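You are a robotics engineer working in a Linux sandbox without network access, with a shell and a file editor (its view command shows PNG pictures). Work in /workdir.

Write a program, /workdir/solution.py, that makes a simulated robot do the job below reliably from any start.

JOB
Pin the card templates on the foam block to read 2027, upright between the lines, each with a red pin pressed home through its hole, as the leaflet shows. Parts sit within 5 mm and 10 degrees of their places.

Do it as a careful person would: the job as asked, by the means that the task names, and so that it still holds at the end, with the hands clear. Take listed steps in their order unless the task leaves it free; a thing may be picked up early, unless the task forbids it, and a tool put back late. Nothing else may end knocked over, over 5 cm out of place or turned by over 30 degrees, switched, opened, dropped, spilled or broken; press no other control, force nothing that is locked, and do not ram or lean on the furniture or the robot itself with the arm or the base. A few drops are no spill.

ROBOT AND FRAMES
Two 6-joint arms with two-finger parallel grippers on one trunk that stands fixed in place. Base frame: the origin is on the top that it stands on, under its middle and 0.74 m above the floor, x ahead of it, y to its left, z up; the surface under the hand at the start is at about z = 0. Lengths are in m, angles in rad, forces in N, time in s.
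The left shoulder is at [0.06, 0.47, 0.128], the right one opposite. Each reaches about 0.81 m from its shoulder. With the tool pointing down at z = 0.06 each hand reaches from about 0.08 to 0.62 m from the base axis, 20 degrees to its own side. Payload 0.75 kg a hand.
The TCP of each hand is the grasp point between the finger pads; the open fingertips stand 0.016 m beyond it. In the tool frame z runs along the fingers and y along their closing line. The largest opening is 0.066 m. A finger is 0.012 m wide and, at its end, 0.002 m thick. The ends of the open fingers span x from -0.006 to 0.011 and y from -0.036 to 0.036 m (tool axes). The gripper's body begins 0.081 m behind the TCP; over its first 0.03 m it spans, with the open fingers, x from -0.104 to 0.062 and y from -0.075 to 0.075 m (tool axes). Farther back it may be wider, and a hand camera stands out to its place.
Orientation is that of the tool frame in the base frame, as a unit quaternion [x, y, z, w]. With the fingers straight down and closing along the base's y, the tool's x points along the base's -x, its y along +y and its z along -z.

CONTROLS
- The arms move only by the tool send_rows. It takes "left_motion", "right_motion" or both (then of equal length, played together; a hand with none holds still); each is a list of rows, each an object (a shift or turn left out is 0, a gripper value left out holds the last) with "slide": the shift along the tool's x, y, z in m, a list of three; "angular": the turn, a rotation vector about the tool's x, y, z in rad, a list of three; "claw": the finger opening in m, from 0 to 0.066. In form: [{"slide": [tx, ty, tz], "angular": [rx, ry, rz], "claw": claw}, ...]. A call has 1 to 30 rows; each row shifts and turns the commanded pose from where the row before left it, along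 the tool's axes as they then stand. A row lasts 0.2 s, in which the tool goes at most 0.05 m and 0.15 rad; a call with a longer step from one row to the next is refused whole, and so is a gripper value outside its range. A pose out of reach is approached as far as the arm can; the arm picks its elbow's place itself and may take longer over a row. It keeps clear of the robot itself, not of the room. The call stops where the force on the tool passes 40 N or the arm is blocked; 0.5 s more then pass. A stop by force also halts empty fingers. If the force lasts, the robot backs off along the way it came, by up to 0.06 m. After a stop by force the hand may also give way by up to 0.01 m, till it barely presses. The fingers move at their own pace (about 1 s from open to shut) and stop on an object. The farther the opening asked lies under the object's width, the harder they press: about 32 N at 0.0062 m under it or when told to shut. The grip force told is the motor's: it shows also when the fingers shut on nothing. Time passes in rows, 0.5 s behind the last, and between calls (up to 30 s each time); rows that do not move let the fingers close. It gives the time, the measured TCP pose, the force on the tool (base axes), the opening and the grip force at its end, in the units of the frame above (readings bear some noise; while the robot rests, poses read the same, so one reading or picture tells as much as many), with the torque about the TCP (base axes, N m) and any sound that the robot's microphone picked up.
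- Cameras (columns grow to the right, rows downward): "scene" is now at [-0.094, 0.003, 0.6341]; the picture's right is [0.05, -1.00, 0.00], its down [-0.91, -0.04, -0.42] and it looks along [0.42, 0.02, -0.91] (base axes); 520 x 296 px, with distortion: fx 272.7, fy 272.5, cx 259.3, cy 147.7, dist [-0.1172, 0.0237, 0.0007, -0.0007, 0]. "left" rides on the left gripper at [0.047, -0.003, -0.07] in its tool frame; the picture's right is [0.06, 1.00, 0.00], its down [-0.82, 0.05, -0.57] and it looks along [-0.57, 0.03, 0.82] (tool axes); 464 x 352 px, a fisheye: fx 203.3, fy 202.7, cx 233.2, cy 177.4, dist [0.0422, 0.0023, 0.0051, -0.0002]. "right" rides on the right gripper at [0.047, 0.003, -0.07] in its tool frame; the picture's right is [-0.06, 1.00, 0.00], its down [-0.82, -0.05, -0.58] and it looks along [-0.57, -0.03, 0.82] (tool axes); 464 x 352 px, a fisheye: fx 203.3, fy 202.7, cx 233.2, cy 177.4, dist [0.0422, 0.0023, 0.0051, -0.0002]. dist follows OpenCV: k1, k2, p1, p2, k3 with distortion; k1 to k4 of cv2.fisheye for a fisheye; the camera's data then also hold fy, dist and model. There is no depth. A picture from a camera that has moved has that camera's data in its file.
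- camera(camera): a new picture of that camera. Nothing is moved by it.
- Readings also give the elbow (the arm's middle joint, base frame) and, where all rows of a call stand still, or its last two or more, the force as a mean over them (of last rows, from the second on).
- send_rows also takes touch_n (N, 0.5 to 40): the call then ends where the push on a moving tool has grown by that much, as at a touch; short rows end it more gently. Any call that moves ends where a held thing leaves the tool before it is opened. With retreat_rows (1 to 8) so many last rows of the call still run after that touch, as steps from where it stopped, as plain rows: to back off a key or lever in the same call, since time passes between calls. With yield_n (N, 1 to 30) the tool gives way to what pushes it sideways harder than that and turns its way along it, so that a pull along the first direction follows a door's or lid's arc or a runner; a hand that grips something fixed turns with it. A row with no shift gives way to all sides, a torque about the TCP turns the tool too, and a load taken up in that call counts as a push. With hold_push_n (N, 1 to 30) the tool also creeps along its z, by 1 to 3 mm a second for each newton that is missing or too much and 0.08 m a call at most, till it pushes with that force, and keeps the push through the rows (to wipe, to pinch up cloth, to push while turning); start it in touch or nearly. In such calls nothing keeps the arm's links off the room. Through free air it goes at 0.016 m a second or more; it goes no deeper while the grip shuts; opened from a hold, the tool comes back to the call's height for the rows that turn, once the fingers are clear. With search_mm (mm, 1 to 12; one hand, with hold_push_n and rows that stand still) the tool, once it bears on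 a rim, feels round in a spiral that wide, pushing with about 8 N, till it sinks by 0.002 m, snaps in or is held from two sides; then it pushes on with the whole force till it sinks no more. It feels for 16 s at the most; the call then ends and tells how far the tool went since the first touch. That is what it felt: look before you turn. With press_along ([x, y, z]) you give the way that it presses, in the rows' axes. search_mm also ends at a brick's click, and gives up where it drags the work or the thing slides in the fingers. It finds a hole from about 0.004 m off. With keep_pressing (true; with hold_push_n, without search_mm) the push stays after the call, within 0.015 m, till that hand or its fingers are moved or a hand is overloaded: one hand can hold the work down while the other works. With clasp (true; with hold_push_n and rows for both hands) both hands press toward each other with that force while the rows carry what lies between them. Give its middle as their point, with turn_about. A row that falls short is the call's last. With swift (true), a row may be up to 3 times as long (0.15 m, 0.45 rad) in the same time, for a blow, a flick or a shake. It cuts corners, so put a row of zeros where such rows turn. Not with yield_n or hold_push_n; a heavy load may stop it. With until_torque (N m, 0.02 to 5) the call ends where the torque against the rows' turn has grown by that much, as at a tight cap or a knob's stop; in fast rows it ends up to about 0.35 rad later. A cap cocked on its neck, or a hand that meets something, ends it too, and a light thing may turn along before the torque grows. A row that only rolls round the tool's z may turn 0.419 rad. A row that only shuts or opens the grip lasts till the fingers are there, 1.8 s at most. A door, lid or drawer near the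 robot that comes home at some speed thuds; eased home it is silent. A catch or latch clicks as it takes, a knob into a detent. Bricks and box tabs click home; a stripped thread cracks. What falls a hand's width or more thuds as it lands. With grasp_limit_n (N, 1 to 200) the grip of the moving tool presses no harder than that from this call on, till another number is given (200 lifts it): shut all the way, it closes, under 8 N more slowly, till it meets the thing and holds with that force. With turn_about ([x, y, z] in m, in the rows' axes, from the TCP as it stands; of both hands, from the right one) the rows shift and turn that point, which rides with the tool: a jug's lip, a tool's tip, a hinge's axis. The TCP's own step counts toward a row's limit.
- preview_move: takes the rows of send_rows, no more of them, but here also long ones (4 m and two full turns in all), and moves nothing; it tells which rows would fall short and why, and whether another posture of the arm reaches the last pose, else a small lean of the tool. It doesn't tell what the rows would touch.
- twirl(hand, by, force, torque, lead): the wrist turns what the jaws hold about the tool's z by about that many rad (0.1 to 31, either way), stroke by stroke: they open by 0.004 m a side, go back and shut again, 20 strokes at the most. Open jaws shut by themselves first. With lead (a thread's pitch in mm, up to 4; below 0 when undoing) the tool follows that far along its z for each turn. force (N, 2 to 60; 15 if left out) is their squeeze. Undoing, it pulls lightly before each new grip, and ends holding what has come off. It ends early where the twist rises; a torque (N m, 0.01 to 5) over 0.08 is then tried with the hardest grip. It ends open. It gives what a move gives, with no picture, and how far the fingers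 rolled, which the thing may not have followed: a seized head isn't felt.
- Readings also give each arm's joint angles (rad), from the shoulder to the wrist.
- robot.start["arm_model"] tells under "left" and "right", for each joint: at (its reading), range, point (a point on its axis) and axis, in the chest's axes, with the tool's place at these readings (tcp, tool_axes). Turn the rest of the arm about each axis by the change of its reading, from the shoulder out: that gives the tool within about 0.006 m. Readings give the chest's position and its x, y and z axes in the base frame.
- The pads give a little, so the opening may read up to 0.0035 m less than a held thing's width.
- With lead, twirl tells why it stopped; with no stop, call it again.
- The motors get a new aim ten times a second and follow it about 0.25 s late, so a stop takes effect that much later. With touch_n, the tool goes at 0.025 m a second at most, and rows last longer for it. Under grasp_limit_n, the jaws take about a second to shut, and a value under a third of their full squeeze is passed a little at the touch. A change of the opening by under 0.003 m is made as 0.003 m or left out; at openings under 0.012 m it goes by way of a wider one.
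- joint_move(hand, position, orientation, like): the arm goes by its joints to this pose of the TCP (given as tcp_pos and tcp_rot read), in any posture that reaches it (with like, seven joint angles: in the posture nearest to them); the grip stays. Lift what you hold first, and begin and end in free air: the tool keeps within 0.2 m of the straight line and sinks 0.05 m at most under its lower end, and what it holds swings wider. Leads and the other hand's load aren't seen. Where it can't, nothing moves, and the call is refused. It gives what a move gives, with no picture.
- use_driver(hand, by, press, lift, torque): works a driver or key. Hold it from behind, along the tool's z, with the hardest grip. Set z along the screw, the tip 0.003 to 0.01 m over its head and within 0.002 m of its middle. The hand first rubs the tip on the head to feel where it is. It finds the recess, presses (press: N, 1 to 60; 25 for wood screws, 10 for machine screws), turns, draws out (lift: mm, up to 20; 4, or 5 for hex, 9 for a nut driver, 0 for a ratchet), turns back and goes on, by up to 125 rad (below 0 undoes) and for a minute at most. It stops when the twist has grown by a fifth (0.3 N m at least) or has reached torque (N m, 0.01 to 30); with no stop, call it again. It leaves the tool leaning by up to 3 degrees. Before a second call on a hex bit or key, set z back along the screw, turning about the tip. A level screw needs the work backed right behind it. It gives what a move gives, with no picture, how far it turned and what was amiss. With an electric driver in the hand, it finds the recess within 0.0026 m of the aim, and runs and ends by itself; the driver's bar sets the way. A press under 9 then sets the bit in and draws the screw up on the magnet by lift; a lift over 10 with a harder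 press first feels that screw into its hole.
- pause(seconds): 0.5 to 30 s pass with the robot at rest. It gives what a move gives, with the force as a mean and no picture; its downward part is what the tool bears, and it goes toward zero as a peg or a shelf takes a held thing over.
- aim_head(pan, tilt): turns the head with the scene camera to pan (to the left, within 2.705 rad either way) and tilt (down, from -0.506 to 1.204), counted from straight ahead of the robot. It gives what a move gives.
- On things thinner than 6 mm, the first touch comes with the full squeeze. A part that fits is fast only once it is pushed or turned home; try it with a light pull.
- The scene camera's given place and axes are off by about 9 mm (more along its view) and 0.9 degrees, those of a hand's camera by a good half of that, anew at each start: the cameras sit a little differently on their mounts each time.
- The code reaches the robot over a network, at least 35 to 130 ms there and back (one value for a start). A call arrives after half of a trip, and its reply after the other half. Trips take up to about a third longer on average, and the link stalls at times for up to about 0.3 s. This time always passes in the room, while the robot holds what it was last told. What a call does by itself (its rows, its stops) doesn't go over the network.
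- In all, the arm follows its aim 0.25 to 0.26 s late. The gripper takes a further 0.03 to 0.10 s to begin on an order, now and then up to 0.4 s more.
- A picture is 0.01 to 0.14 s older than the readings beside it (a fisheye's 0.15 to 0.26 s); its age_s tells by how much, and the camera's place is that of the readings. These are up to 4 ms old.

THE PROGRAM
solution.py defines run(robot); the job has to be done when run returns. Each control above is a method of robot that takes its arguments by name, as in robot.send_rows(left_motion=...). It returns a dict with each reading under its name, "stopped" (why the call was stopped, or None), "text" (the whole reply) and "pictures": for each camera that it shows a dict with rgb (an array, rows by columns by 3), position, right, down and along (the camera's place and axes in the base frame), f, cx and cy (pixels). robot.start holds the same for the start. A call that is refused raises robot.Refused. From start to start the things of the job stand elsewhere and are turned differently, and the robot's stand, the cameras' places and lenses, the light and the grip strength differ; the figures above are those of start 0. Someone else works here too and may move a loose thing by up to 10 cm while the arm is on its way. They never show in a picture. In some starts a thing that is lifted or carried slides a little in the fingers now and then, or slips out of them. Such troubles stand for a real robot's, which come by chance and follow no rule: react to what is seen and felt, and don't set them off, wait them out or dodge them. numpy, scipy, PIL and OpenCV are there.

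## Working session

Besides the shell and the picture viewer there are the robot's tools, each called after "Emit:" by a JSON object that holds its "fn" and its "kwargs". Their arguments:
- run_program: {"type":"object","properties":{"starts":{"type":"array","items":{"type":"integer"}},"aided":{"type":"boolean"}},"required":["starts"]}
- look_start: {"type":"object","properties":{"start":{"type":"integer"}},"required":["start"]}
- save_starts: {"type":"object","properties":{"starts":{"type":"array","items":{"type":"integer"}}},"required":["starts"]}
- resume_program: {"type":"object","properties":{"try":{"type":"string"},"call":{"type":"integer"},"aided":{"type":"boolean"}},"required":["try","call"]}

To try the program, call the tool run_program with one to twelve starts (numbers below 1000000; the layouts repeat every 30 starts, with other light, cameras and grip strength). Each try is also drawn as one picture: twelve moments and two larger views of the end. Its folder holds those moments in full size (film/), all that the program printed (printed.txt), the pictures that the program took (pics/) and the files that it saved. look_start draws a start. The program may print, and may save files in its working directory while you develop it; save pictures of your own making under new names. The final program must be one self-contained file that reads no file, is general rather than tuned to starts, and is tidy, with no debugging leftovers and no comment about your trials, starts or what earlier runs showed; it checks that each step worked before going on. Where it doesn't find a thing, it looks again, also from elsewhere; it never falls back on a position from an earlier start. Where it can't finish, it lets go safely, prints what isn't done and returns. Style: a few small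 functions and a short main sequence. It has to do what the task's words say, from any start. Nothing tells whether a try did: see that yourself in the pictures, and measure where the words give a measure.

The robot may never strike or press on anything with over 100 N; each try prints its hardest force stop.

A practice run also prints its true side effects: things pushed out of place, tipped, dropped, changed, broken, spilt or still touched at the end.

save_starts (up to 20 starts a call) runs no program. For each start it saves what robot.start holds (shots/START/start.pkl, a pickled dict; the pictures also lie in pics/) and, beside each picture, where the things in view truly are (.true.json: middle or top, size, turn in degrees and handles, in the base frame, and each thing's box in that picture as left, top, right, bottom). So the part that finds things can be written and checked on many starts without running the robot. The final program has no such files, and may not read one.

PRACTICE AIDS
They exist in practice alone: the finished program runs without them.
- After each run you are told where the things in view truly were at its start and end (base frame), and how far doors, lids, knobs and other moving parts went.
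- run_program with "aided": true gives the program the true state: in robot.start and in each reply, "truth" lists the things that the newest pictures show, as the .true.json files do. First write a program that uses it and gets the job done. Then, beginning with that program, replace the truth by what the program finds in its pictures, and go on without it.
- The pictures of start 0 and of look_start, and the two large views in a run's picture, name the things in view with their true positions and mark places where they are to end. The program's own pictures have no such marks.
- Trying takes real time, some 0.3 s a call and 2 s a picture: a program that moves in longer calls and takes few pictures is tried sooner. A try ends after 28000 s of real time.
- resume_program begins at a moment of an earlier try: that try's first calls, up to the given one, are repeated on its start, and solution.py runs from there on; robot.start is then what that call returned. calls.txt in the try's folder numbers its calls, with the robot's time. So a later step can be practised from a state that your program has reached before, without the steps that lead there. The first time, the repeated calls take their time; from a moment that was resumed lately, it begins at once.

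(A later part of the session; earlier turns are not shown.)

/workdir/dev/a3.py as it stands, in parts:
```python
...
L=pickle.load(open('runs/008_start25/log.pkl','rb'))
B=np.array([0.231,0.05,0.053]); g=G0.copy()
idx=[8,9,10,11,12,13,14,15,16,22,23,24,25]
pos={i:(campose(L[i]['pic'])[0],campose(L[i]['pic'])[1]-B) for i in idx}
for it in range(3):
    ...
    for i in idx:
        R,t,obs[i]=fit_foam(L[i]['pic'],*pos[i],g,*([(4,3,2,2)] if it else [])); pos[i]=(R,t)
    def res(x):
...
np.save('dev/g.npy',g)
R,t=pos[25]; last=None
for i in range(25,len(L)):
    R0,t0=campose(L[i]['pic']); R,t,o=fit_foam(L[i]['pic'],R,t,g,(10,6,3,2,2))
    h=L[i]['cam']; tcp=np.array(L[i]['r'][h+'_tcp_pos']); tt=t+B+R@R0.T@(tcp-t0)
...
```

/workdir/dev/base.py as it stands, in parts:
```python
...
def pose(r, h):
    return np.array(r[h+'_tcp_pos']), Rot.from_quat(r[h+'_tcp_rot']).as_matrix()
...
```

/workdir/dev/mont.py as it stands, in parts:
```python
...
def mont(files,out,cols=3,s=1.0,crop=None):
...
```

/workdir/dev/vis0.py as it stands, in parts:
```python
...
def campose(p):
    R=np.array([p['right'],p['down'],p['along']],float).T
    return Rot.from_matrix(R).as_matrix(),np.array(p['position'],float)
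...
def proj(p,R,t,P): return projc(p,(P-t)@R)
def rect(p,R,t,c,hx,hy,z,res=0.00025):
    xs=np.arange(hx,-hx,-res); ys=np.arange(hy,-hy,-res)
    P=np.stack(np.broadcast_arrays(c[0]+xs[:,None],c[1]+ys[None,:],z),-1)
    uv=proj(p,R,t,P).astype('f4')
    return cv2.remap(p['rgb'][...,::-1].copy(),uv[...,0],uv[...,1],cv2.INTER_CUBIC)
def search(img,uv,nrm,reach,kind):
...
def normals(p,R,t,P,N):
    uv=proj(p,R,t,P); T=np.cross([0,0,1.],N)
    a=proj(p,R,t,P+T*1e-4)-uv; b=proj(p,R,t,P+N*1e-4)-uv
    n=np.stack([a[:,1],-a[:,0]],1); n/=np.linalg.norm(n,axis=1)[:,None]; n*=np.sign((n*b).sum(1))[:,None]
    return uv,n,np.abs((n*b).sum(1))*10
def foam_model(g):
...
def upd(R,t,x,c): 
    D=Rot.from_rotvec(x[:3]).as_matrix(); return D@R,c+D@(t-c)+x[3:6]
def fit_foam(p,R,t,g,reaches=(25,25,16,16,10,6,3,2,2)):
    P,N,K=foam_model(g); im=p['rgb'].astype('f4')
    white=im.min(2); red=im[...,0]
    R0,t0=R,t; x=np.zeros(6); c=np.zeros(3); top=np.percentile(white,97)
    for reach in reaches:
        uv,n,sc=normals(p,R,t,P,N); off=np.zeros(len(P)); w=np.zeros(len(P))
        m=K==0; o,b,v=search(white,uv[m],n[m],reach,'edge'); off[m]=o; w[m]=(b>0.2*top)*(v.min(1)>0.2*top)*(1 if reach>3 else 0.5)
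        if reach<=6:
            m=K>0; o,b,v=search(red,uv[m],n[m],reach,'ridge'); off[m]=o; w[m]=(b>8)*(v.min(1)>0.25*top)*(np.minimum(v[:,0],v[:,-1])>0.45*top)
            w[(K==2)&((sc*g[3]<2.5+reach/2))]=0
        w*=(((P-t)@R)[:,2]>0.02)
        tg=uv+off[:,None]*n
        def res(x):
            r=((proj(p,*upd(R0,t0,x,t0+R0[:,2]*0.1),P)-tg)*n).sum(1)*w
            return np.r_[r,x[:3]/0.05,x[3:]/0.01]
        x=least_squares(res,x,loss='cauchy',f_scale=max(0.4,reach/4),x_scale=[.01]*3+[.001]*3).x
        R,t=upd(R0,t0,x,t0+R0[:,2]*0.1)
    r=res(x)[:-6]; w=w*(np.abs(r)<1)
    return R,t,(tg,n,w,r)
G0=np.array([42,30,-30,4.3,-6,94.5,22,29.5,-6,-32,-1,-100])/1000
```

View /workdir/v/a.png

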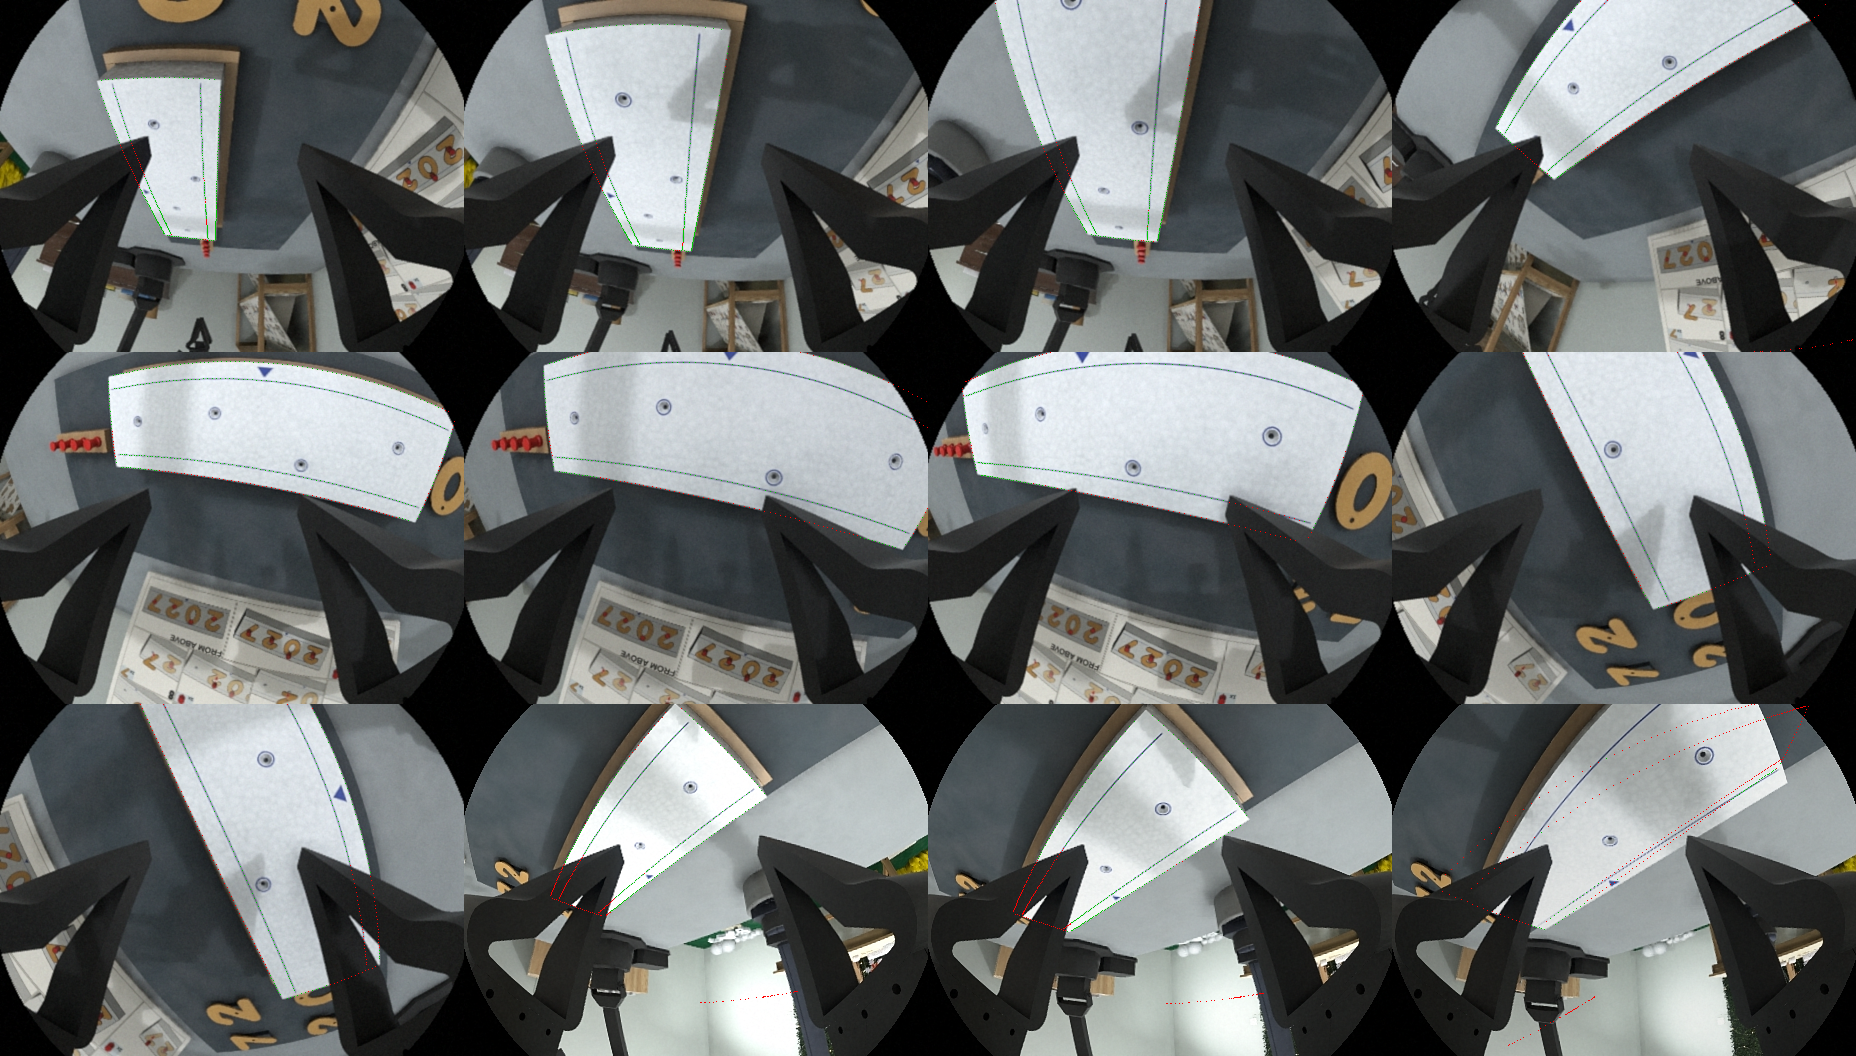

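```bash
cd /workdir; python3 - <<'EOF'
s=open('dev/vis0.py').read()
s=s.replace("""            w[(K==2)&((sc*g[3]<2.5+reach/2))]=0
""","""            m=K==2; o,b,v=search(red,uv[m],n[m],min(reach,2),'ridge'); off[m]=o; w[m]=(b>8)*(v[:,-4:].min(1)>0.45*top)*(sc[m]*g[3]*1000>5)*(reach<=3)
""").replace("G0=np.array([42,30,-30,4.3,-6,94.5,22,29.5,-6,-32,-1,-100])","G0=np.array([42,30,-30,4.3,-6,94,22,30,-6,-33,-1,-100])")
open('dev/vis0.py','w').write(s)
s=open('dev/a3.py').read()
s=s.replace("idx=[8,9,10,11,12,13,14,15,16,22,23,24,25]","idx=[8,9,10,11,12,13,14,15,16,22,23,24,25]\nE={'left':np.radians([-1.6,1.6,1.4]),'right':np.radians([0,1.7,2.8])};ET={'left':np.array([4,0,-6])/1000,'right':np.array([0,-4,4])/1000}")
s=s.replace("pos={i:(campose(L[i]['pic'])[0],campose(L[i]['pic'])[1]-B) for i in idx}","pos={i:(Rot.from_rotvec(E[L[i]['cam']]).as_matrix()@campose(L[i]['pic'])[0],campose(L[i]['pic'])[1]-B+ET[L[i]['cam']]) for i in idx}")
s=s.replace("if it else [])","if it else [(14,10,6,4,3,2,2)])")
s=s.replace("R,t,o=fit_foam(L[i]['pic'],R,t,g,(10,6,3,2,2))","R,t,o=fit_foam(L[i]['pic'],ER@R0,t0+Et,g,(6,4,3,2,2)); ER=R@R0.T; Et=t-t0").replace("R,t=pos[25]; last=None","R,t=pos[25]; R0,t0=campose(L[25]['pic']); ER=R@R0.T; Et=t-t0")
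open('dev/a3.py','w').write(s)
EOF
python3 dev/a3.py
```

```text
[ 41.99  29.8  -30.16   4.04  -6.04  94.49  21.93  31.43  -6.07 -31.6   -0.22 -99.52] 0.0654787802734561
[ 42.02  29.74 -30.21   4.06  -6.11  94.48  21.87  31.46  -6.12 -31.54  -0.06 -99.41] 0.04346302682448736
[ 42.02  29.74 -30.21   4.06  -6.11  94.47  21.88  31.47  -6.11 -31.54  -0.05 -99.41] 0.04609544576680681
8 left [-2.39  1.48  1.85] [ 3.18 -1.78 -8.77] tcp [ 3.88 -3.96 -6.11] 340 0.16
9 left [-1.96  1.52  1.95] [ 4.67 -1.01 -4.07] tcp [ 5.46 -2.77 -1.91] 374 0.14
10 left [-1.9   1.47  1.91] [ 3.17  0.06 -7.09] tcp [ 3.93 -1.64 -5.02] 306 0.13
11 left [-1.67  1.37  0.39] [ 6.32  0.42 -8.47] tcp [ 5.24 -1.07 -7.86] 241 0.09
12 left [-1.39  1.54  0.22] [ 5.46  3.95 -6.51] tcp [ 3.68  2.46 -7.36] 355 0.12
13 left [-1.25  1.7   1.47] [ 6.05  3.37 -3.25] tcp [ 4.42  3.09 -4.31] 305 0.1
14 left [-1.41  1.43  1.6 ] [ 6.87 -3.57 -6.24] tcp [ 5.59 -3.94 -7.03] 316 0.08
15 left [-1.43  1.42  0.94] [ 0.62  5.88 -6.79] tcp [-1.71  4.23 -7.84] 155 0.06
16 left [-1.38  1.88  1.49] [ 0.96 10.91 -5.95] tcp [-2.18  9.53 -7.13] 214 0.08
22 right [-0.    1.79  2.83] [-0.23 -3.94  1.42] tcp [-4.14 -6.37  2.95] 279 0.11
23 right [-0.05  1.44  2.79] [-0.53 -3.96  5.53] tcp [-4.16 -6.34  6.69] 281 0.09
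24 right [-4.37  8.54  3.61] [11.41  3.75  2.84] tcp [ 1.38 -3.2   7.14] 125 0.37
25 right [-0.28  1.5   2.99] [-0.33 -7.09  1.9 ] tcp [-4.12 -9.91  2.96] 278 0.12
25 [-0.29  1.49  3.  ] read [ 0.9 27.1 33.1] true-read [-4.14 -9.9   2.95]
27 [-0.21  1.45  3.  ] read [ 1.5 27.9 33.5] true-read [-3.38 -7.57  3.15]
29 [-0.23  1.36  3.17] read [ 3.5 28.  33.3] true-read [-4.52 -6.91  3.03]
31 [-0.31  1.45  3.08] read [ 4.4 28.8 33.5] true-read [-3.4  -7.33  2.83]
33 [-0.28  1.42  3.05] read [ 4.7 29.3 33.4] true-read [-2.92 -7.18  3.09]
35 [-0.31  1.46  2.96] read [ 4.  29.3 30.5] true-read [-2.65 -7.45  2.93]
37 [-0.25  1.45  2.97] read [ 1.  28.1 24.9] true-read [-2.46 -7.11  3.16]
39 [-0.2   1.46  3.01] read [-2.4 28.  22.5] true-read [-2.62 -7.39  3.1 ]
41 [-0.24  1.5   2.96] read [-4.  28.4 22.1] true-read [-3.21 -7.21  2.88]
43 [-0.19  1.51  2.94] read [-4.3 27.5 22.3] true-read [-3.06 -6.92  3.05]
45 [-0.31  1.58  3.02] read [-2.6 26.7 23.3] true-read [-4.02 -7.03  2.43]
47 [-0.32  1.46  2.98] read [-0.8 30.9 33. ] true-read [-3.17 -7.66  2.2 ]
49 [-0.27  1.49  3.07] read [ 0.7 34.  31.9] true-read [-3.22 -7.5   2.99]
51 [-0.32  1.49  3.07] read [ 1.5 36.1 32. ] true-read [-3.06 -7.44  2.73]
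53 [-0.23  1.42  3.04] read [ 0.4 33.3 25. ] true-read [-2.74 -6.87  3.5 ]
55 [-0.29  1.5   3.02] read [-0.7 29.7 21.8] true-read [-2.84 -7.12  2.93]
57 [-0.24  1.55  2.93] read [-1.4 27.7 22.2] true-read [-3.1  -6.44  3.96]
59 [-0.27  1.53  3.03] read [-1.4 23.8 22.7] true-read [-3.24 -6.52  3.06]
61 [-0.2   1.53  2.93] read [-1.3 22.  22. ] true-read [-2.97 -7.    2.74]
63 [-0.31  1.54  2.99] read [-1.1 22.6 23.4] true-read [-3.22 -7.22  2.8 ]
65 [-0.34  1.49  3.01] read [ 0.2 25.8 31. ] true-read [-3.   -7.44  2.27]
67 [-0.29  1.48  3.  ] read [ 0.6 27.2 35. ] true-read [-3.15 -7.74  1.15]
69 [-0.2   1.41  3.03] read [ 0.3 26.9 35.9] true-read [-2.71 -6.98  2.96]
71 [-0.33  1.4   3.08] read [ 0.3 27.2 37.6] true-read [-3.18 -7.27  2.9 ]
73 [-0.36  1.5   3.08] read [ 1.  28.3 37.6] true-read [-3.01 -7.36  2.6 ]
75 [-0.4   1.51  3.1 ] read [ 1.9 29.8 37.2] true-read [-3.38 -7.46  2.71]
77 [-0.32  1.48  3.05] read [ 2.1 30.5 35.7] true-read [-3.01 -7.36  2.82]
79 [-0.32  1.44  3.02] read [ 2.1 30.2 32.6] true-read [-3.05 -7.32  2.85]
81 [-0.26  1.46  2.99] read [ 1.9 29.5 29.8] true-read [-2.87 -7.14  2.82]
83 [-0.2   1.46  2.98] read [ 1.4 28.3 29.3] true-read [-3.14 -6.87  2.78]
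85 [-0.27  1.52  3.01] read [ 0.5 27.3 30.1] true-read [-2.99 -7.08  2.63]
```

```bash
cd /workdir; cat > dev/a4.py <<'EOF'
import sys; sys.path.insert(0,'/workdir/dev')
from vis0 import *; from mont import mont
L=pickle.load(open('runs/008_start25/log.pkl','rb'))
B=np.array([0.231,0.05,0.053]); g=np.load('dev/g.npy')
ims=[]
for i,c in ((3,(0.241,0.232)),(4,(0.241,0.308)),(5,(0.345,0.308)),(6,(0.345,0.232))):
    p=L[i]['pic']; R,t=campose(p); R=Rot.from_rotvec(np.radians([-1.9,1.6,1.4])).as_matrix()@R; t=t+np.array([4,0,-5])/1000
    im=rect(p,R,t,c,0.04,0.04,0.020,0.0001); im=(255*(im/255)**0.7).astype('uint8')
    for k in range(0,800,100): im[k,::4]=255; im[::4,k]=255
    ims.append(im)
mont(ims,'v/a.png',2,1.0)
EOF
python3 dev/a4.py
```

```text
(no output)
```

View /workdir/v/a.png

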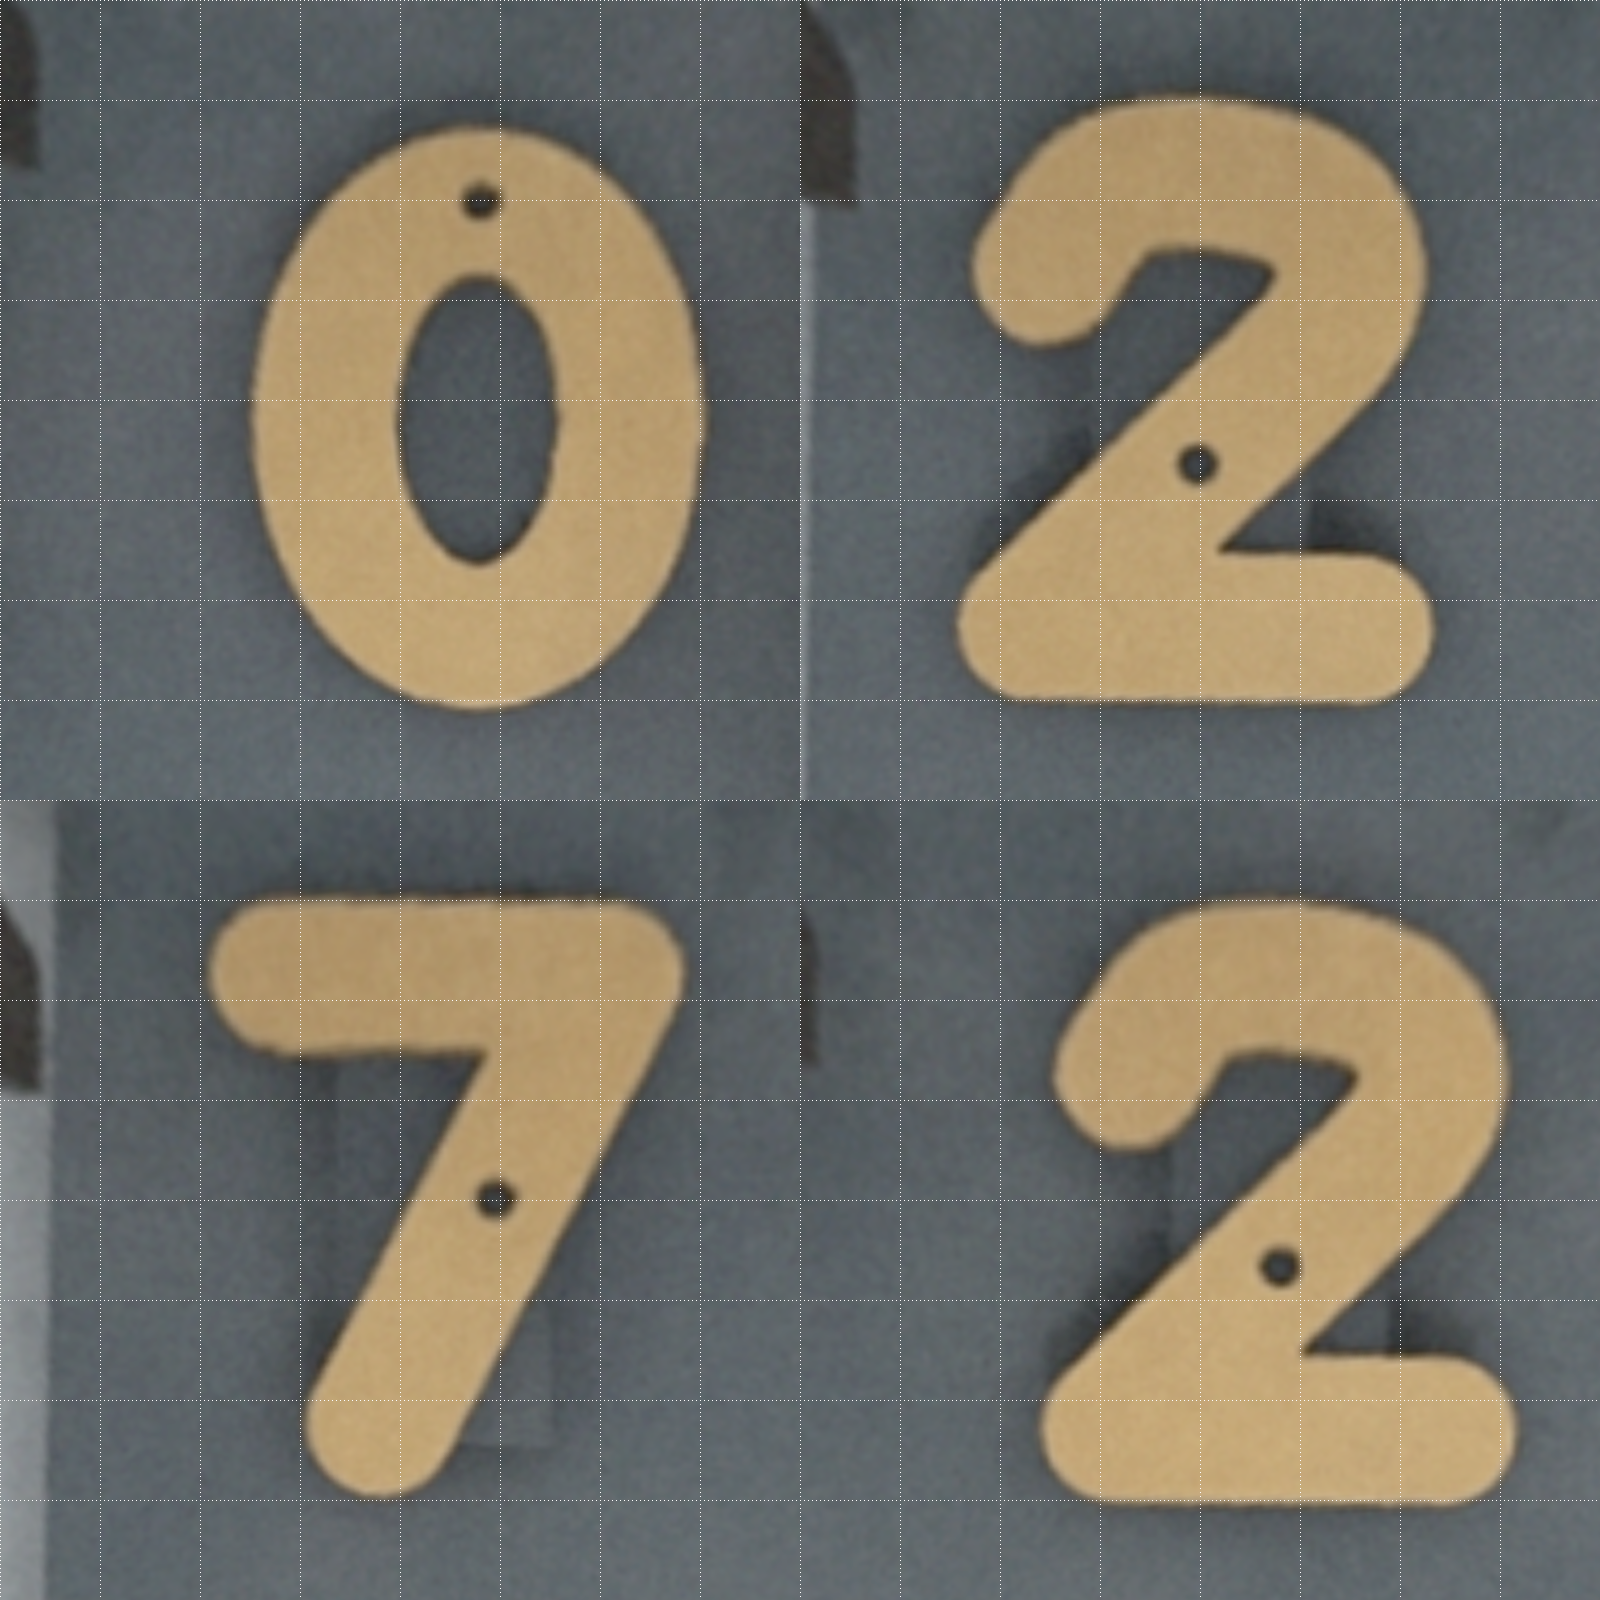

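```bash
cd /workdir; cat > dev/a5.py <<'EOF'
import sys; sys.path.insert(0,'/workdir/dev')
from vis0 import *; from mont import mont
L=pickle.load(open('runs/008_start25/log.pkl','rb'))
B=np.array([0.231,0.05,0.053]); g=np.array([42,30,-30,4.05,-6,94.5,22,31.5,-6,-31.5,0,-99.5])/1000
def sd(pl,Q):
    a,b=pl[:-1],pl[1:]; d=b-a; s=np.clip(((Q[:,None]-a)*d).sum(2)/(d*d).sum(1),0,1); v=Q[:,None]-a-s[...,None]*d
    n=np.linalg.norm(v,axis=2); k=n.argmin(1); i=np.arange(len(Q)); return n[i,k],v[i,k]/n[i,k][:,None]
def shapes(x):
    a=np.linspace(0,2*np.pi,49)
    return {'2':x[1:21].reshape(-1,2),'7':x[21:27].reshape(-1,2),'0':np.c_[x[27]*np.cos(a),x[28]*np.sin(a)]},{'2':x[29:31],'7':x[31:33],'0':x[33:35]}
def outline(pl,r):
    G=np.stack(np.meshgrid(np.arange(-26,26,.8),np.arange(-32,32,.8)),-1).reshape(-1,2)+0.01; d,n=sd(pl,G); m=np.abs(d-r)<0.3
    Q=G[m]+(r-d[m])[:,None]*n[m]; d2,_=sd(pl,Q+n[m]*1.5); k=d2>r+1.3
    return Q[k],n[m][k]
x=np.r_[7.3, -14.5,13,-10,19,-5,21.7,0,22,7,20.5,12,17.5,15,13,13,7,-16,-22,16,-22, -16,22,16,22,-6,-22, 15,22, 0,-6,5,0,0,22,1.9]
C=[('0',(10,182)),('2',(10,258)),('7',(114,258)),('2',(114,182))]
def w3(c,Q): return np.c_[c[0]+Q[:,1],c[1]-Q[:,0],np.full(len(Q),-33.)]/1000
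def back(p,R,t,uv,z):
    K=np.array([[p['f'],0,p['cx']],[0,p['fy'],p['cy']],[0,0,1]]); q=cv2.fisheye.undistortPoints(uv[None].astype('f8'),K,np.array(p['dist']))[0]
    return np.c_[q,np.ones(len(q))]
idx=[1,2,3,4,5,6,7]
pos={i:(Rot.from_rotvec(np.radians([-1.9,1.6,1.4])).as_matrix()@campose(L[i]['pic'])[0],campose(L[i]['pic'])[1]-B+np.array([4,0,-7])/1000) for i in idx}
PF,NF,KF=foam_model(g)
for it,reach in enumerate((16,12,8,5,3,2,2,2)):
    S,H=shapes(x); obs=[]; fo={}
    for k,i in enumerate(idx):
        p=L[i]['pic']; im=p['rgb'].astype('f4'); R,t=pos[i]
        for d,c in C:
            Q,N=outline(S[d],x[0]); a=np.arange(12)*np.pi/6; hn=np.c_[np.cos(a),np.sin(a)]; nh=len(Q)
            if reach<=2: Q=np.r_[Q,H[d]+x[35]*hn]; N=np.r_[N,-hn]
            P=w3(c,Q); N3=np.c_[N[:,1],-N[:,0],0*N[:,0]]; uv,n,sc=normals(p,R,t,P,N3)
            o,b,v=search(im[...,0]-im[...,2] if reach>3 else im[...,0],uv,n,reach,'edge')
            ok=(b>25)&(v.min(1)>(25 if reach<=3 else -99))
            if ok.sum()>30: obs.append((k,i,d,c,back(p,R,t,(uv+o[:,None]*n)[ok],0),sc[ok]*1000,(np.arange(len(Q))>=nh)[ok]))
        if reach<=3: fo[i]=fit_foam(p,R,t,g,(3,))[2]
    def res(y):
        S,H=shapes(y[:36] if reach<=3 else x); out=[]
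        for k,i,d,c,ray,sc,hole in obs:
            R,t=upd(*pos[i],y[37+6*k:43+6*k]/1000,pos[i][1]); D=ray@R.T; P=(t+D*((-0.033-t[2])/D[:,2])[:,None])*1000
            Q=np.c_[c[1]-P[:,1],P[:,0]-c[0]]
            out.append(np.where(hole,y[35]-np.linalg.norm(Q-H[d],axis=1),sd(S[d],Q)[0]-(y[0] if reach<=3 else x[0]))*sc-y[36]*(reach<=3))
        for k,i in enumerate(idx):
            if i in fo:
                tg,n,w,_=fo[i]; out.append(((proj(L[i]['pic'],*upd(*pos[i],y[37+6*k:43+6*k]/1000,pos[i][1]),PF)-tg)*n).sum(1)*w)
        return np.concatenate(out+[(y[:36]-x)*0.3,y[36:]*0.02])
    s=least_squares(res,np.r_[x,np.zeros(1+6*len(idx))],loss='cauchy',f_scale=max(0.3,reach/5),max_nfev=15); y=s.x; x=y[:36]
    for k,i in enumerate(idx): pos[i]=upd(*pos[i],y[37+6*k:43+6*k]/1000,pos[i][1])
    print(reach,np.median(np.abs(s.fun[s.fun!=0])).round(3),y[36].round(2))
print(x[0],shapes(x)[0]['2'].tolist(),x[21:])
for i in idx:
    R0,t0=campose(L[i]['pic']); R,t=pos[i]; print(i,np.degrees(Rot.from_matrix(R@R0.T).as_rotvec()),(t+B-t0)*1000)
EOF
time python3 dev/a5.py
```

```text
16 1906.232 0.0
12 1662.35 0.0
8 1402.385 0.0
5 1275.894 0.0
3 930.315 -0.0
2 599.773 -0.0
2 589.428 -0.0
2 612.03 0.0
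7.053706565825806 [[-14.46174702383208, 13.000206054427686], [-9.998983826527457, 19.0089269004083], [-5.00390411819448, 21.698002841479074], [-0.000704386689896834, 22.007039901343518], [7.000883232350909, 20.50182193068362], [12.008880689115069, 17.508661152586022], [14.994528228639041, 12.99434469989845], [13.050393712818247, 6.9513670669589125], [-15.923208656674566, -22.053080644086716], [16.00634220941538, -22.001341076896917]] [-16.    21.98  16.01  22.    -5.98 -22.02  15.06  22.02  -0.02  -5.99   5.     0.     0.01  21.99   1.86]
1 [-1.85  1.6   1.42] [ 3.43  4.75 -7.01]
2 [-1.86  1.6   1.43] [ 4.22  3.7  -6.03]
3 [-1.91  1.6   1.4 ] [ 4.58 -0.41 -7.51]
4 [-1.92  1.59  1.43] [ 4.73 -0.8  -7.19]
5 [-1.88  1.59  1.4 ] [ 5.01  2.67 -7.59]
6 [-1.9   1.6   1.42] [ 4.92  1.23 -8.44]
7 [-1.9   1.58  1.4 ] [ 6.17 -0.29 -7.82]/workdir/dev/a5.py:7: RuntimeWarning: invalid value encountered in divide
  n=np.linalg.norm(v,axis=2); k=n.argmin(1); i=np.arange(len(Q)); return n[i,k],v[i,k]/n[i,k][:,None]

real	0m27.347s
user	0m35.296s
sys	0m0.136s
```

```bash
cd /workdir; sed -i 's/sc\[ok\]\*1000/sc[ok]/' dev/a5.py; python3 dev/a5.py 2>&1 | grep -v -i -e warn -e 'n=np'
```

```text
16 0.438 0.0
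12 0.326 0.0
8 0.317 0.0
5 0.299 0.0
3 0.105 0.25
2 0.106 0.25
2 0.108 0.24
2 0.107 0.26
7.032334657770307 [[-14.889803430093385, 12.892165156551794], [-10.749922303979622, 19.37644018422143], [-7.140742311024685, 21.837302318129257], [0.42576886662690344, 22.614170575504733], [9.373037097096432, 20.808986419624873], [13.57063102772099, 17.461543360109737], [15.038013846950388, 12.491525480410768], [13.413688090219013, 7.082393339423792], [-15.886071649081984, -22.072092132030523], [16.005535085771076, -22.064165059675624]] [-15.9   21.94  16.1   21.92  -5.89 -22.05  15.4   21.91   0.13  -6.12   5.07  -0.06   0.11  21.94   2.08]
1 [-1.93  1.22  1.42] [ 1.92  5.92 -3.53]
2 [-1.71  1.28  1.77] [ 3.44  3.73 -4.46]
3 [-1.57  1.45  1.98] [ 5.46  6.93 -4.53]
4 [-1.62  1.15  2.09] [ 3.89 -1.02 -7.46]
5 [-1.88  0.9   1.93] [ 3.15  3.9  -7.58]
6 [-2.02  0.99  1.76] [ 3.83  7.82 -7.42]
7 [-2.35  0.61  3.24] [ 2.81 -7.28 -8.3 ]
```

```bash
cd /workdir; cat > dev/a6.py <<'EOF'
import sys; sys.path.insert(0,'/workdir/dev')
from vis0 import *; from mont import mont; from base import pose
L=pickle.load(open('runs/005_start0/log.pkl','rb'))
for e in L:
    if e[:3]==('left',0,0) and e[3]<-0.05: print(e)
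ims=[]
for i in (1,3,5,13):
  s=pickle.load(open(f'shots/{i}/start.pkl','rb'))
  for h in ('left','right'):
    p=s['pictures'][h]; R,t=campose(p); tp,tR=pose(s,h)
    if i<4: print(h,tR.T@(t-tp)*1000,np.degrees(Rot.from_matrix(tR.T@R).as_rotvec()))
    im=(255*(p['rgb'][...,::-1]/255)**0.6).astype('uint8')
    ims+= [im[125:205,115:195],im[125:205,275:355]]
mont(ims,'v/a.png',4,5)
EOF
python3 dev/a6.py
```

```text
('left', 0, 0, -0.09, 'left hand would fall short: row 1, 2 (row 1: the arm is stretched; short by 0.03 m and 0.0 rad; no clear posture reaches the last pose from here; it does with the tool turned by [-0.367, 0.367, -0.017] rad about the base axes)')
('left', 0, 0, -0.14, 'left hand would fall short: row 1, 2 (row 1: the arm is stretched; short by 0.083 m and 0.0 rad; no clear posture reaches the last pose from here)')
left [ 46.7632  -2.8545 -69.9045] [-28.1099 -26.4488  83.6349]
right [ 47.0692   2.0548 -69.9875] [-26.911  -28.5354  90.2653]
left [ 47.5656  -3.4264 -69.8122] [-28.019  -26.4485  83.6996]
right [ 47.9231   2.8325 -70.3667] [-26.8352 -28.5292  90.1483]
```

View /workdir/v/a.png

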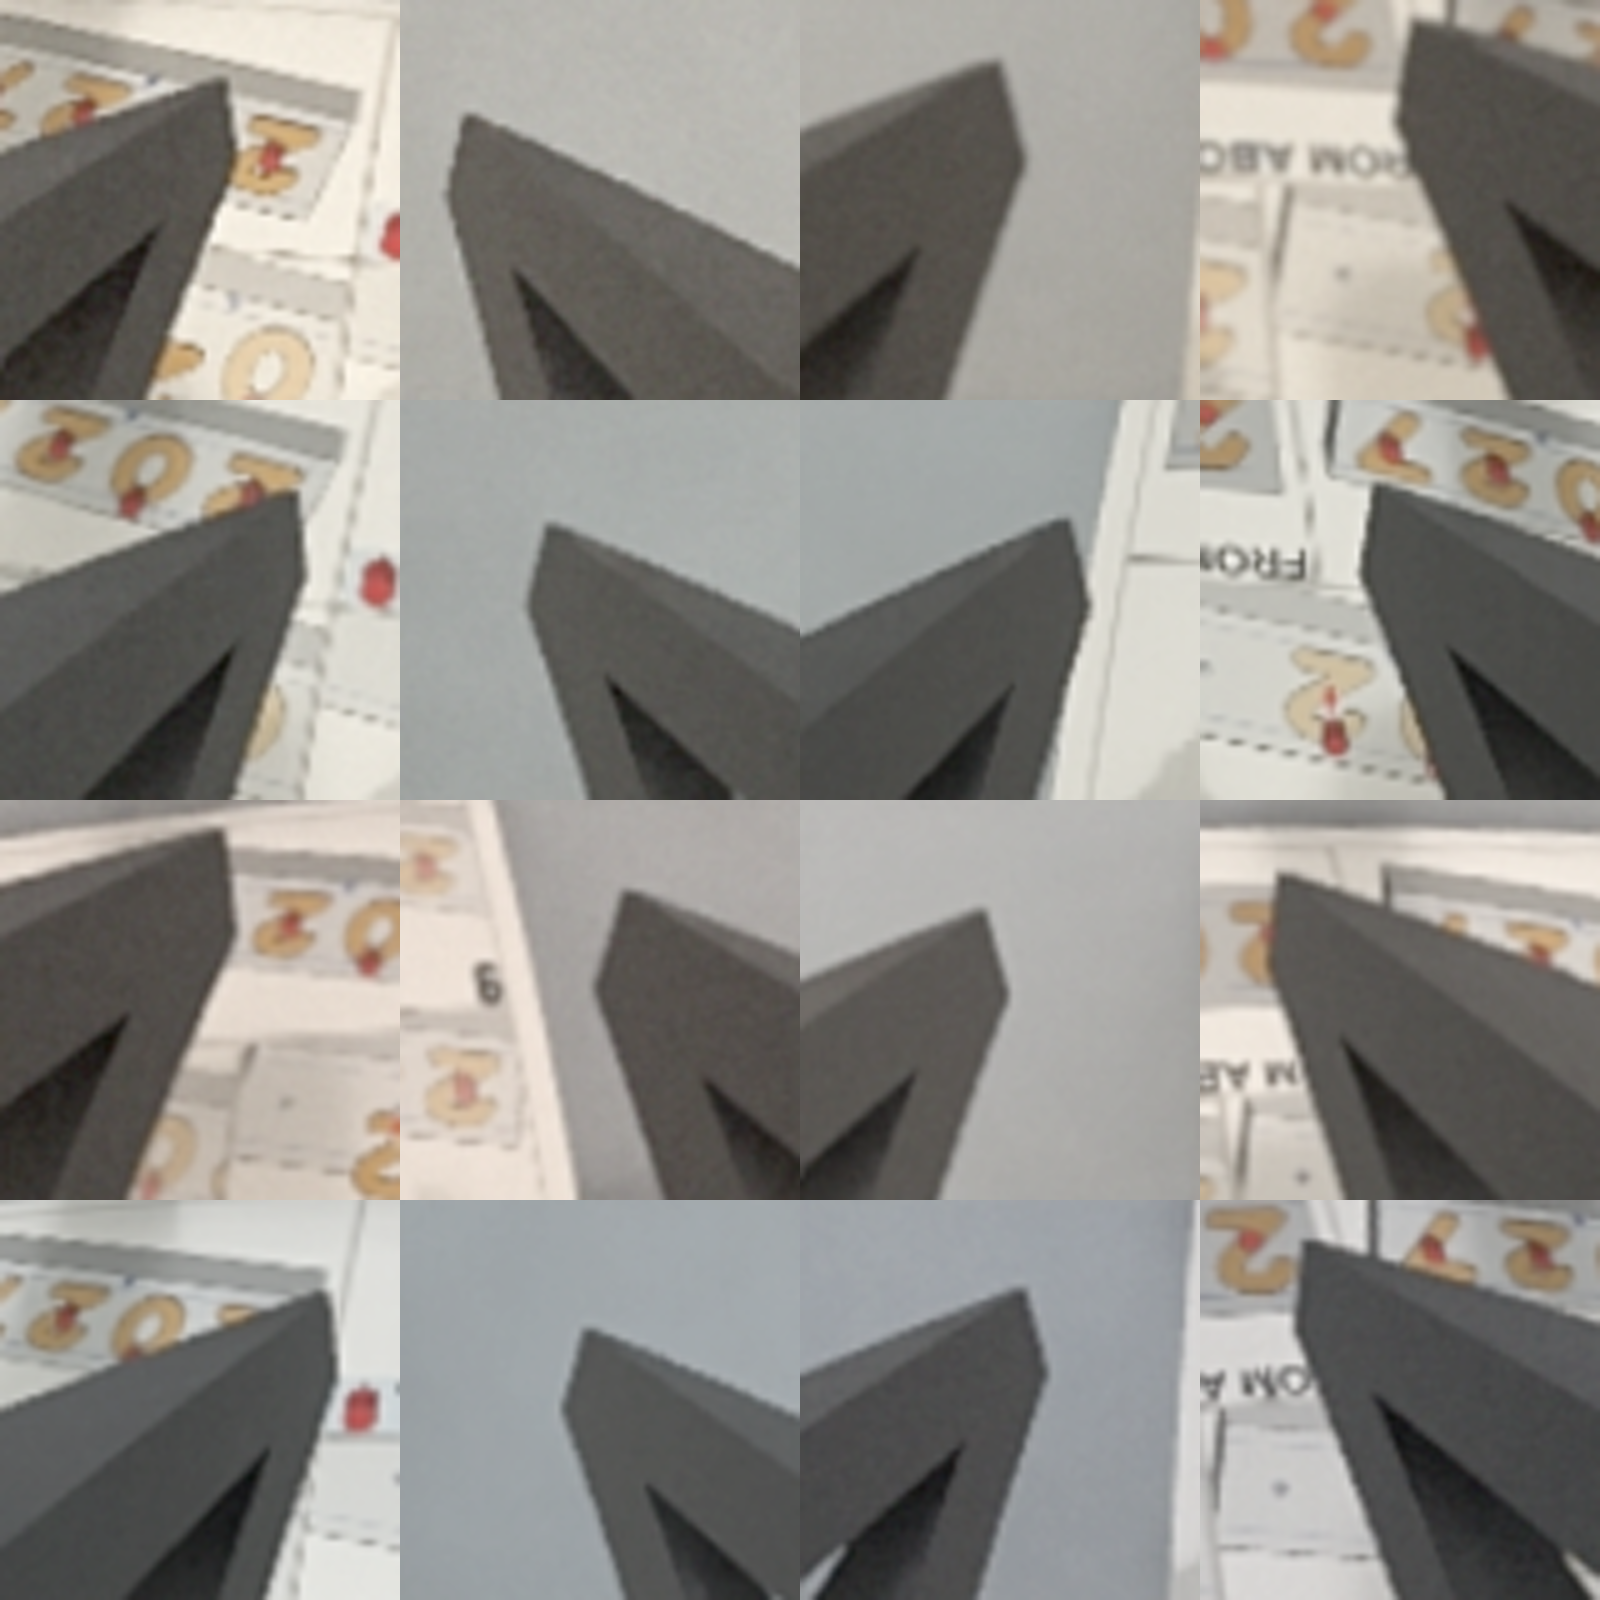

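```bash
cd /workdir; cat > dev/a7.py <<'EOF'
import sys,os; sys.path.insert(0,'/workdir/dev')
from vis0 import *; from mont import mont; from base import pose
S=[pickle.load(open(f'shots/{i}/start.pkl','rb')) for i in sorted(int(x) for x in os.listdir('shots'))]
M={}
for h in('left','right'):
    a=[];b=[]
    for s in S:
        R,t=campose(s['pictures'][h]); tp,tR=pose(s,h); a.append(tR.T@(t-tp)); b.append(tR.T@R)
    M[h]=(Rot.from_matrix(b).mean().as_matrix(),np.mean(a,0)); print(h,M[h][1]*1000,np.std(a,0)*1000,M[h][0].round(4).tolist())
def model(g,gap):
    pts=g.reshape(4,3)/1000; P=[];T=[]
    for s in(1,-1):
        q=(pts+[0,gap/2,0])*[1,s,1]
        for a,b,n in((q[0],q[1],14),(q[1],q[2],8),(q[2],q[3],14)):
            P.append(a+np.linspace(0.12,0.88,n)[:,None]*(b-a)); T.append(np.tile((b-a)*s,(n,1)))
    return np.vstack(P),np.vstack(T)
def nrm(p,R,t,P,T):
    uv=proj(p,R,t,P); a=proj(p,R,t,P+T*0.01)-uv; n=np.c_[a[:,1],-a[:,0]]; return uv,n/np.linalg.norm(n,axis=1)[:,None]
g=np.array([10,10,1, 6,0.3,16, -6,0,16, -8,1,-4.])
D=[]
for s in S:
    for h in M:
        p=s['pictures'][h]; im=np.log(p['rgb'].astype('f4').max(2)+10); R,t=M[h]; P,T=model(g,0.066)
        uv,n=nrm(p,R,t,P,T); best=(-1e9,)
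        sh=np.stack(np.meshgrid(*[np.arange(-0.012,0.0121,0.001)]*2,np.arange(-0.01,0.0101,0.002)),-1).reshape(-1,3)@R.T
        u=proj(p,R,t,P[None]-sh[:,None]); f=lambda q:map_coordinates(im,[q[...,1],q[...,0]],order=1)
        sc=np.minimum(f(u+3*n)-f(u-3*n),0.7).mean(1); k=sc.argmax()
        D.append([p,h,R,t+sh[k],im])
for it,reach in enumerate((5,4,3,2,2,2)):
    P,T=model(g,0.066); JJ=np.zeros((12,12)); Jr=np.zeros(12); rs=[];store=[]
    for d in D:
        p,h,R,t,im=d; uv,n=nrm(p,R,t,P,T); o,b,v=search(-p['rgb'].astype('f4').max(2),uv,n,reach,'edge'); w=(b>15)*1.; tg=uv+o[:,None]*n
        def res(y):
            R1=Rot.from_rotvec(y[:3]).as_matrix()@R; t1=t+y[3:6]
            return np.r_[((proj(p,R1,t1,model(g+y[6:],0.066)[0])-tg)*n).sum(1)*w/0.3,Rot.from_matrix(R1@M[h][0].T).as_rotvec()/0.005,(t1-M[h][1])/0.003]
        r=res(np.zeros(18)); J=np.array([(res(np.eye(18)[k]*1e-5)-r)/1e-5 for k in range(18)]).T
        y=np.zeros(6)
        for _ in range(4):
            e=r+J[:,:6]@y; W=np.r_[1/(1+(e[:-6]/(reach/2))**2),np.ones(6)]; H=J.T@(J*W[:,None]); gr=J.T@(W*r); y=-np.linalg.solve(H[:6,:6],gr[:6])
        K=np.linalg.solve(H[:6,:6],H[:6,6:]); JJ+=H[6:,6:]-H[6:,:6]@K; Jr+=gr[6:]-K.T@gr[:6]; store.append((y,K)); rs.append(np.median(np.abs(e[:-6][w>0]))*0.3)
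    pr=np.ones(12)*1; pr[7]=1e8
    dg=-np.linalg.solve(JJ+np.diag(pr),Jr); g=g+dg
    for d,(y,K) in zip(D,store):
        y=y-K@dg; d[2]=Rot.from_rotvec(y[:3]).as_matrix()@d[2]; d[3]=d[3]+y[3:]
    print(g.reshape(4,3).round(2).tolist(),np.percentile(rs,[50,90,100]))
o=np.array([d[3]-M[d[1]][1] for d in D])*1000; print(o.mean(0),o.std(0),np.abs(o).max(0))
print(np.degrees(np.std([Rot.from_matrix(d[2]@M[d[1]][0].T).as_rotvec() for d in D],0)))
EOF
python3 dev/a7.py
```

```text
left [ 47.1895  -2.8732 -69.7903] [0.5251 0.5918 0.17  ] [[0.0601, -0.8167, -0.5739], [0.9982, 0.0492, 0.0345], [0.0001, -0.5749, 0.8182]]
right [ 47.2902   2.715  -69.9565] [0.6921 0.6304 0.2749] [[-0.0599, -0.8166, -0.5741], [0.9982, -0.0491, -0.0343], [-0.0002, -0.5751, 0.8181]]
[[13.2, 7.82, 0.41], [8.89, -0.76, 14.43], [-4.32, -0.0, 16.82], [-1.76, -1.44, -4.75]] [0.9214 1.6552 2.6632]
[[14.24, 6.5, -0.1], [10.23, -1.59, 12.36], [-3.95, -0.0, 16.85], [1.08, -2.81, -4.34]] [0.5912 1.3688 1.9958]
[[14.89, 5.14, -0.78], [11.46, -2.56, 9.75], [-3.96, -0.0, 17.01], [2.73, -3.71, -3.84]] [0.4735 0.9146 1.6519]
[[15.34, 4.34, -1.23], [12.4, -3.3, 7.88], [-3.99, -0.0, 17.56], [3.67, -4.21, -3.45]] [0.3489 0.6383 0.9442]
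[[15.68, 3.63, -1.72], [13.16, -3.87, 6.12], [-3.98, -0.0, 17.7], [4.22, -4.46, -3.2]] [0.2902 0.6009 1.0751]
[[16.03, 3.02, -2.19], [13.84, -4.42, 4.69], [-4.04, -0.0, 18.08], [4.57, -4.63, -3.03]] [0.2749 0.5463 1.096 ]
[-0.0848  0.7948  0.0875] [7.7083 6.9609 4.6108] [14.975  17.6472 15.1809]
[0.1976 0.1912 0.4087]
```

```bash
cd /workdir; sed -i 's/n=np.c_\[a\[:,1\],-a\[:,0\]\]/n=-np.c_[a[:,1],-a[:,0]]/' dev/a7.py; cat >> dev/a7.py <<'EOF'
ims=[]
for d in [D[k] for k in np.argsort(rs)[::-1][:4]]+D[:4]:
    p,h,R,t,_=d; uv,n=nrm(p,R,t,*model(g,0.066)); im=cv2.resize(p['rgb'][110:230,110:360,::-1],None,fx=3,fy=3)
    for u,m in zip((uv-110+0.5)*3,n): cv2.line(im,tuple(u.astype(int)),tuple((u+m*6).astype(int)),(0,0,255))
    ims.append(im)
mont(ims,'v/a.png',2,1)
EOF
python3 dev/a7.py
```

```text
left [ 47.1895  -2.8732 -69.7903] [0.5251 0.5918 0.17  ] [[0.0601, -0.8167, -0.5739], [0.9982, 0.0492, 0.0345], [0.0001, -0.5749, 0.8182]]
right [ 47.2902   2.715  -69.9565] [0.6921 0.6304 0.2749] [[-0.0599, -0.8166, -0.5741], [0.9982, -0.0491, -0.0343], [-0.0002, -0.5751, 0.8181]]
[[11.49, 8.06, 0.15], [8.3, 0.17, 16.52], [-2.21, -0.0, 14.91], [-7.21, 1.2, -4.1]] [0.6438 0.757  0.9436]
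[[12.21, 7.47, 0.02], [8.72, 0.38, 16.75], [-1.21, -0.0, 15.71], [-7.36, 1.49, -4.08]] [0.144  0.1987 0.5501]
[[12.27, 7.65, 0.13], [8.77, 0.48, 16.94], [-1.0, -0.0, 15.78], [-7.49, 1.62, -4.07]] [0.093  0.1256 0.5847]
[[12.27, 7.68, 0.16], [8.77, 0.5, 17.02], [-0.97, -0.0, 15.82], [-7.54, 1.64, -4.08]] [0.0884 0.119  0.3114]
[[12.26, 7.71, 0.18], [8.76, 0.51, 17.04], [-0.97, -0.0, 15.83], [-7.57, 1.66, -4.11]] [0.0869 0.1174 0.2703]
[[12.25, 7.71, 0.2], [8.76, 0.51, 17.04], [-0.97, -0.0, 15.84], [-7.58, 1.66, -4.14]] [0.0863 0.112  0.2436]
[0.0011 0.5531 0.0006] [4.2078 3.1618 5.4689] [10.3345 12.7763 17.0532]
[0.2062 0.1321 0.2967]
```

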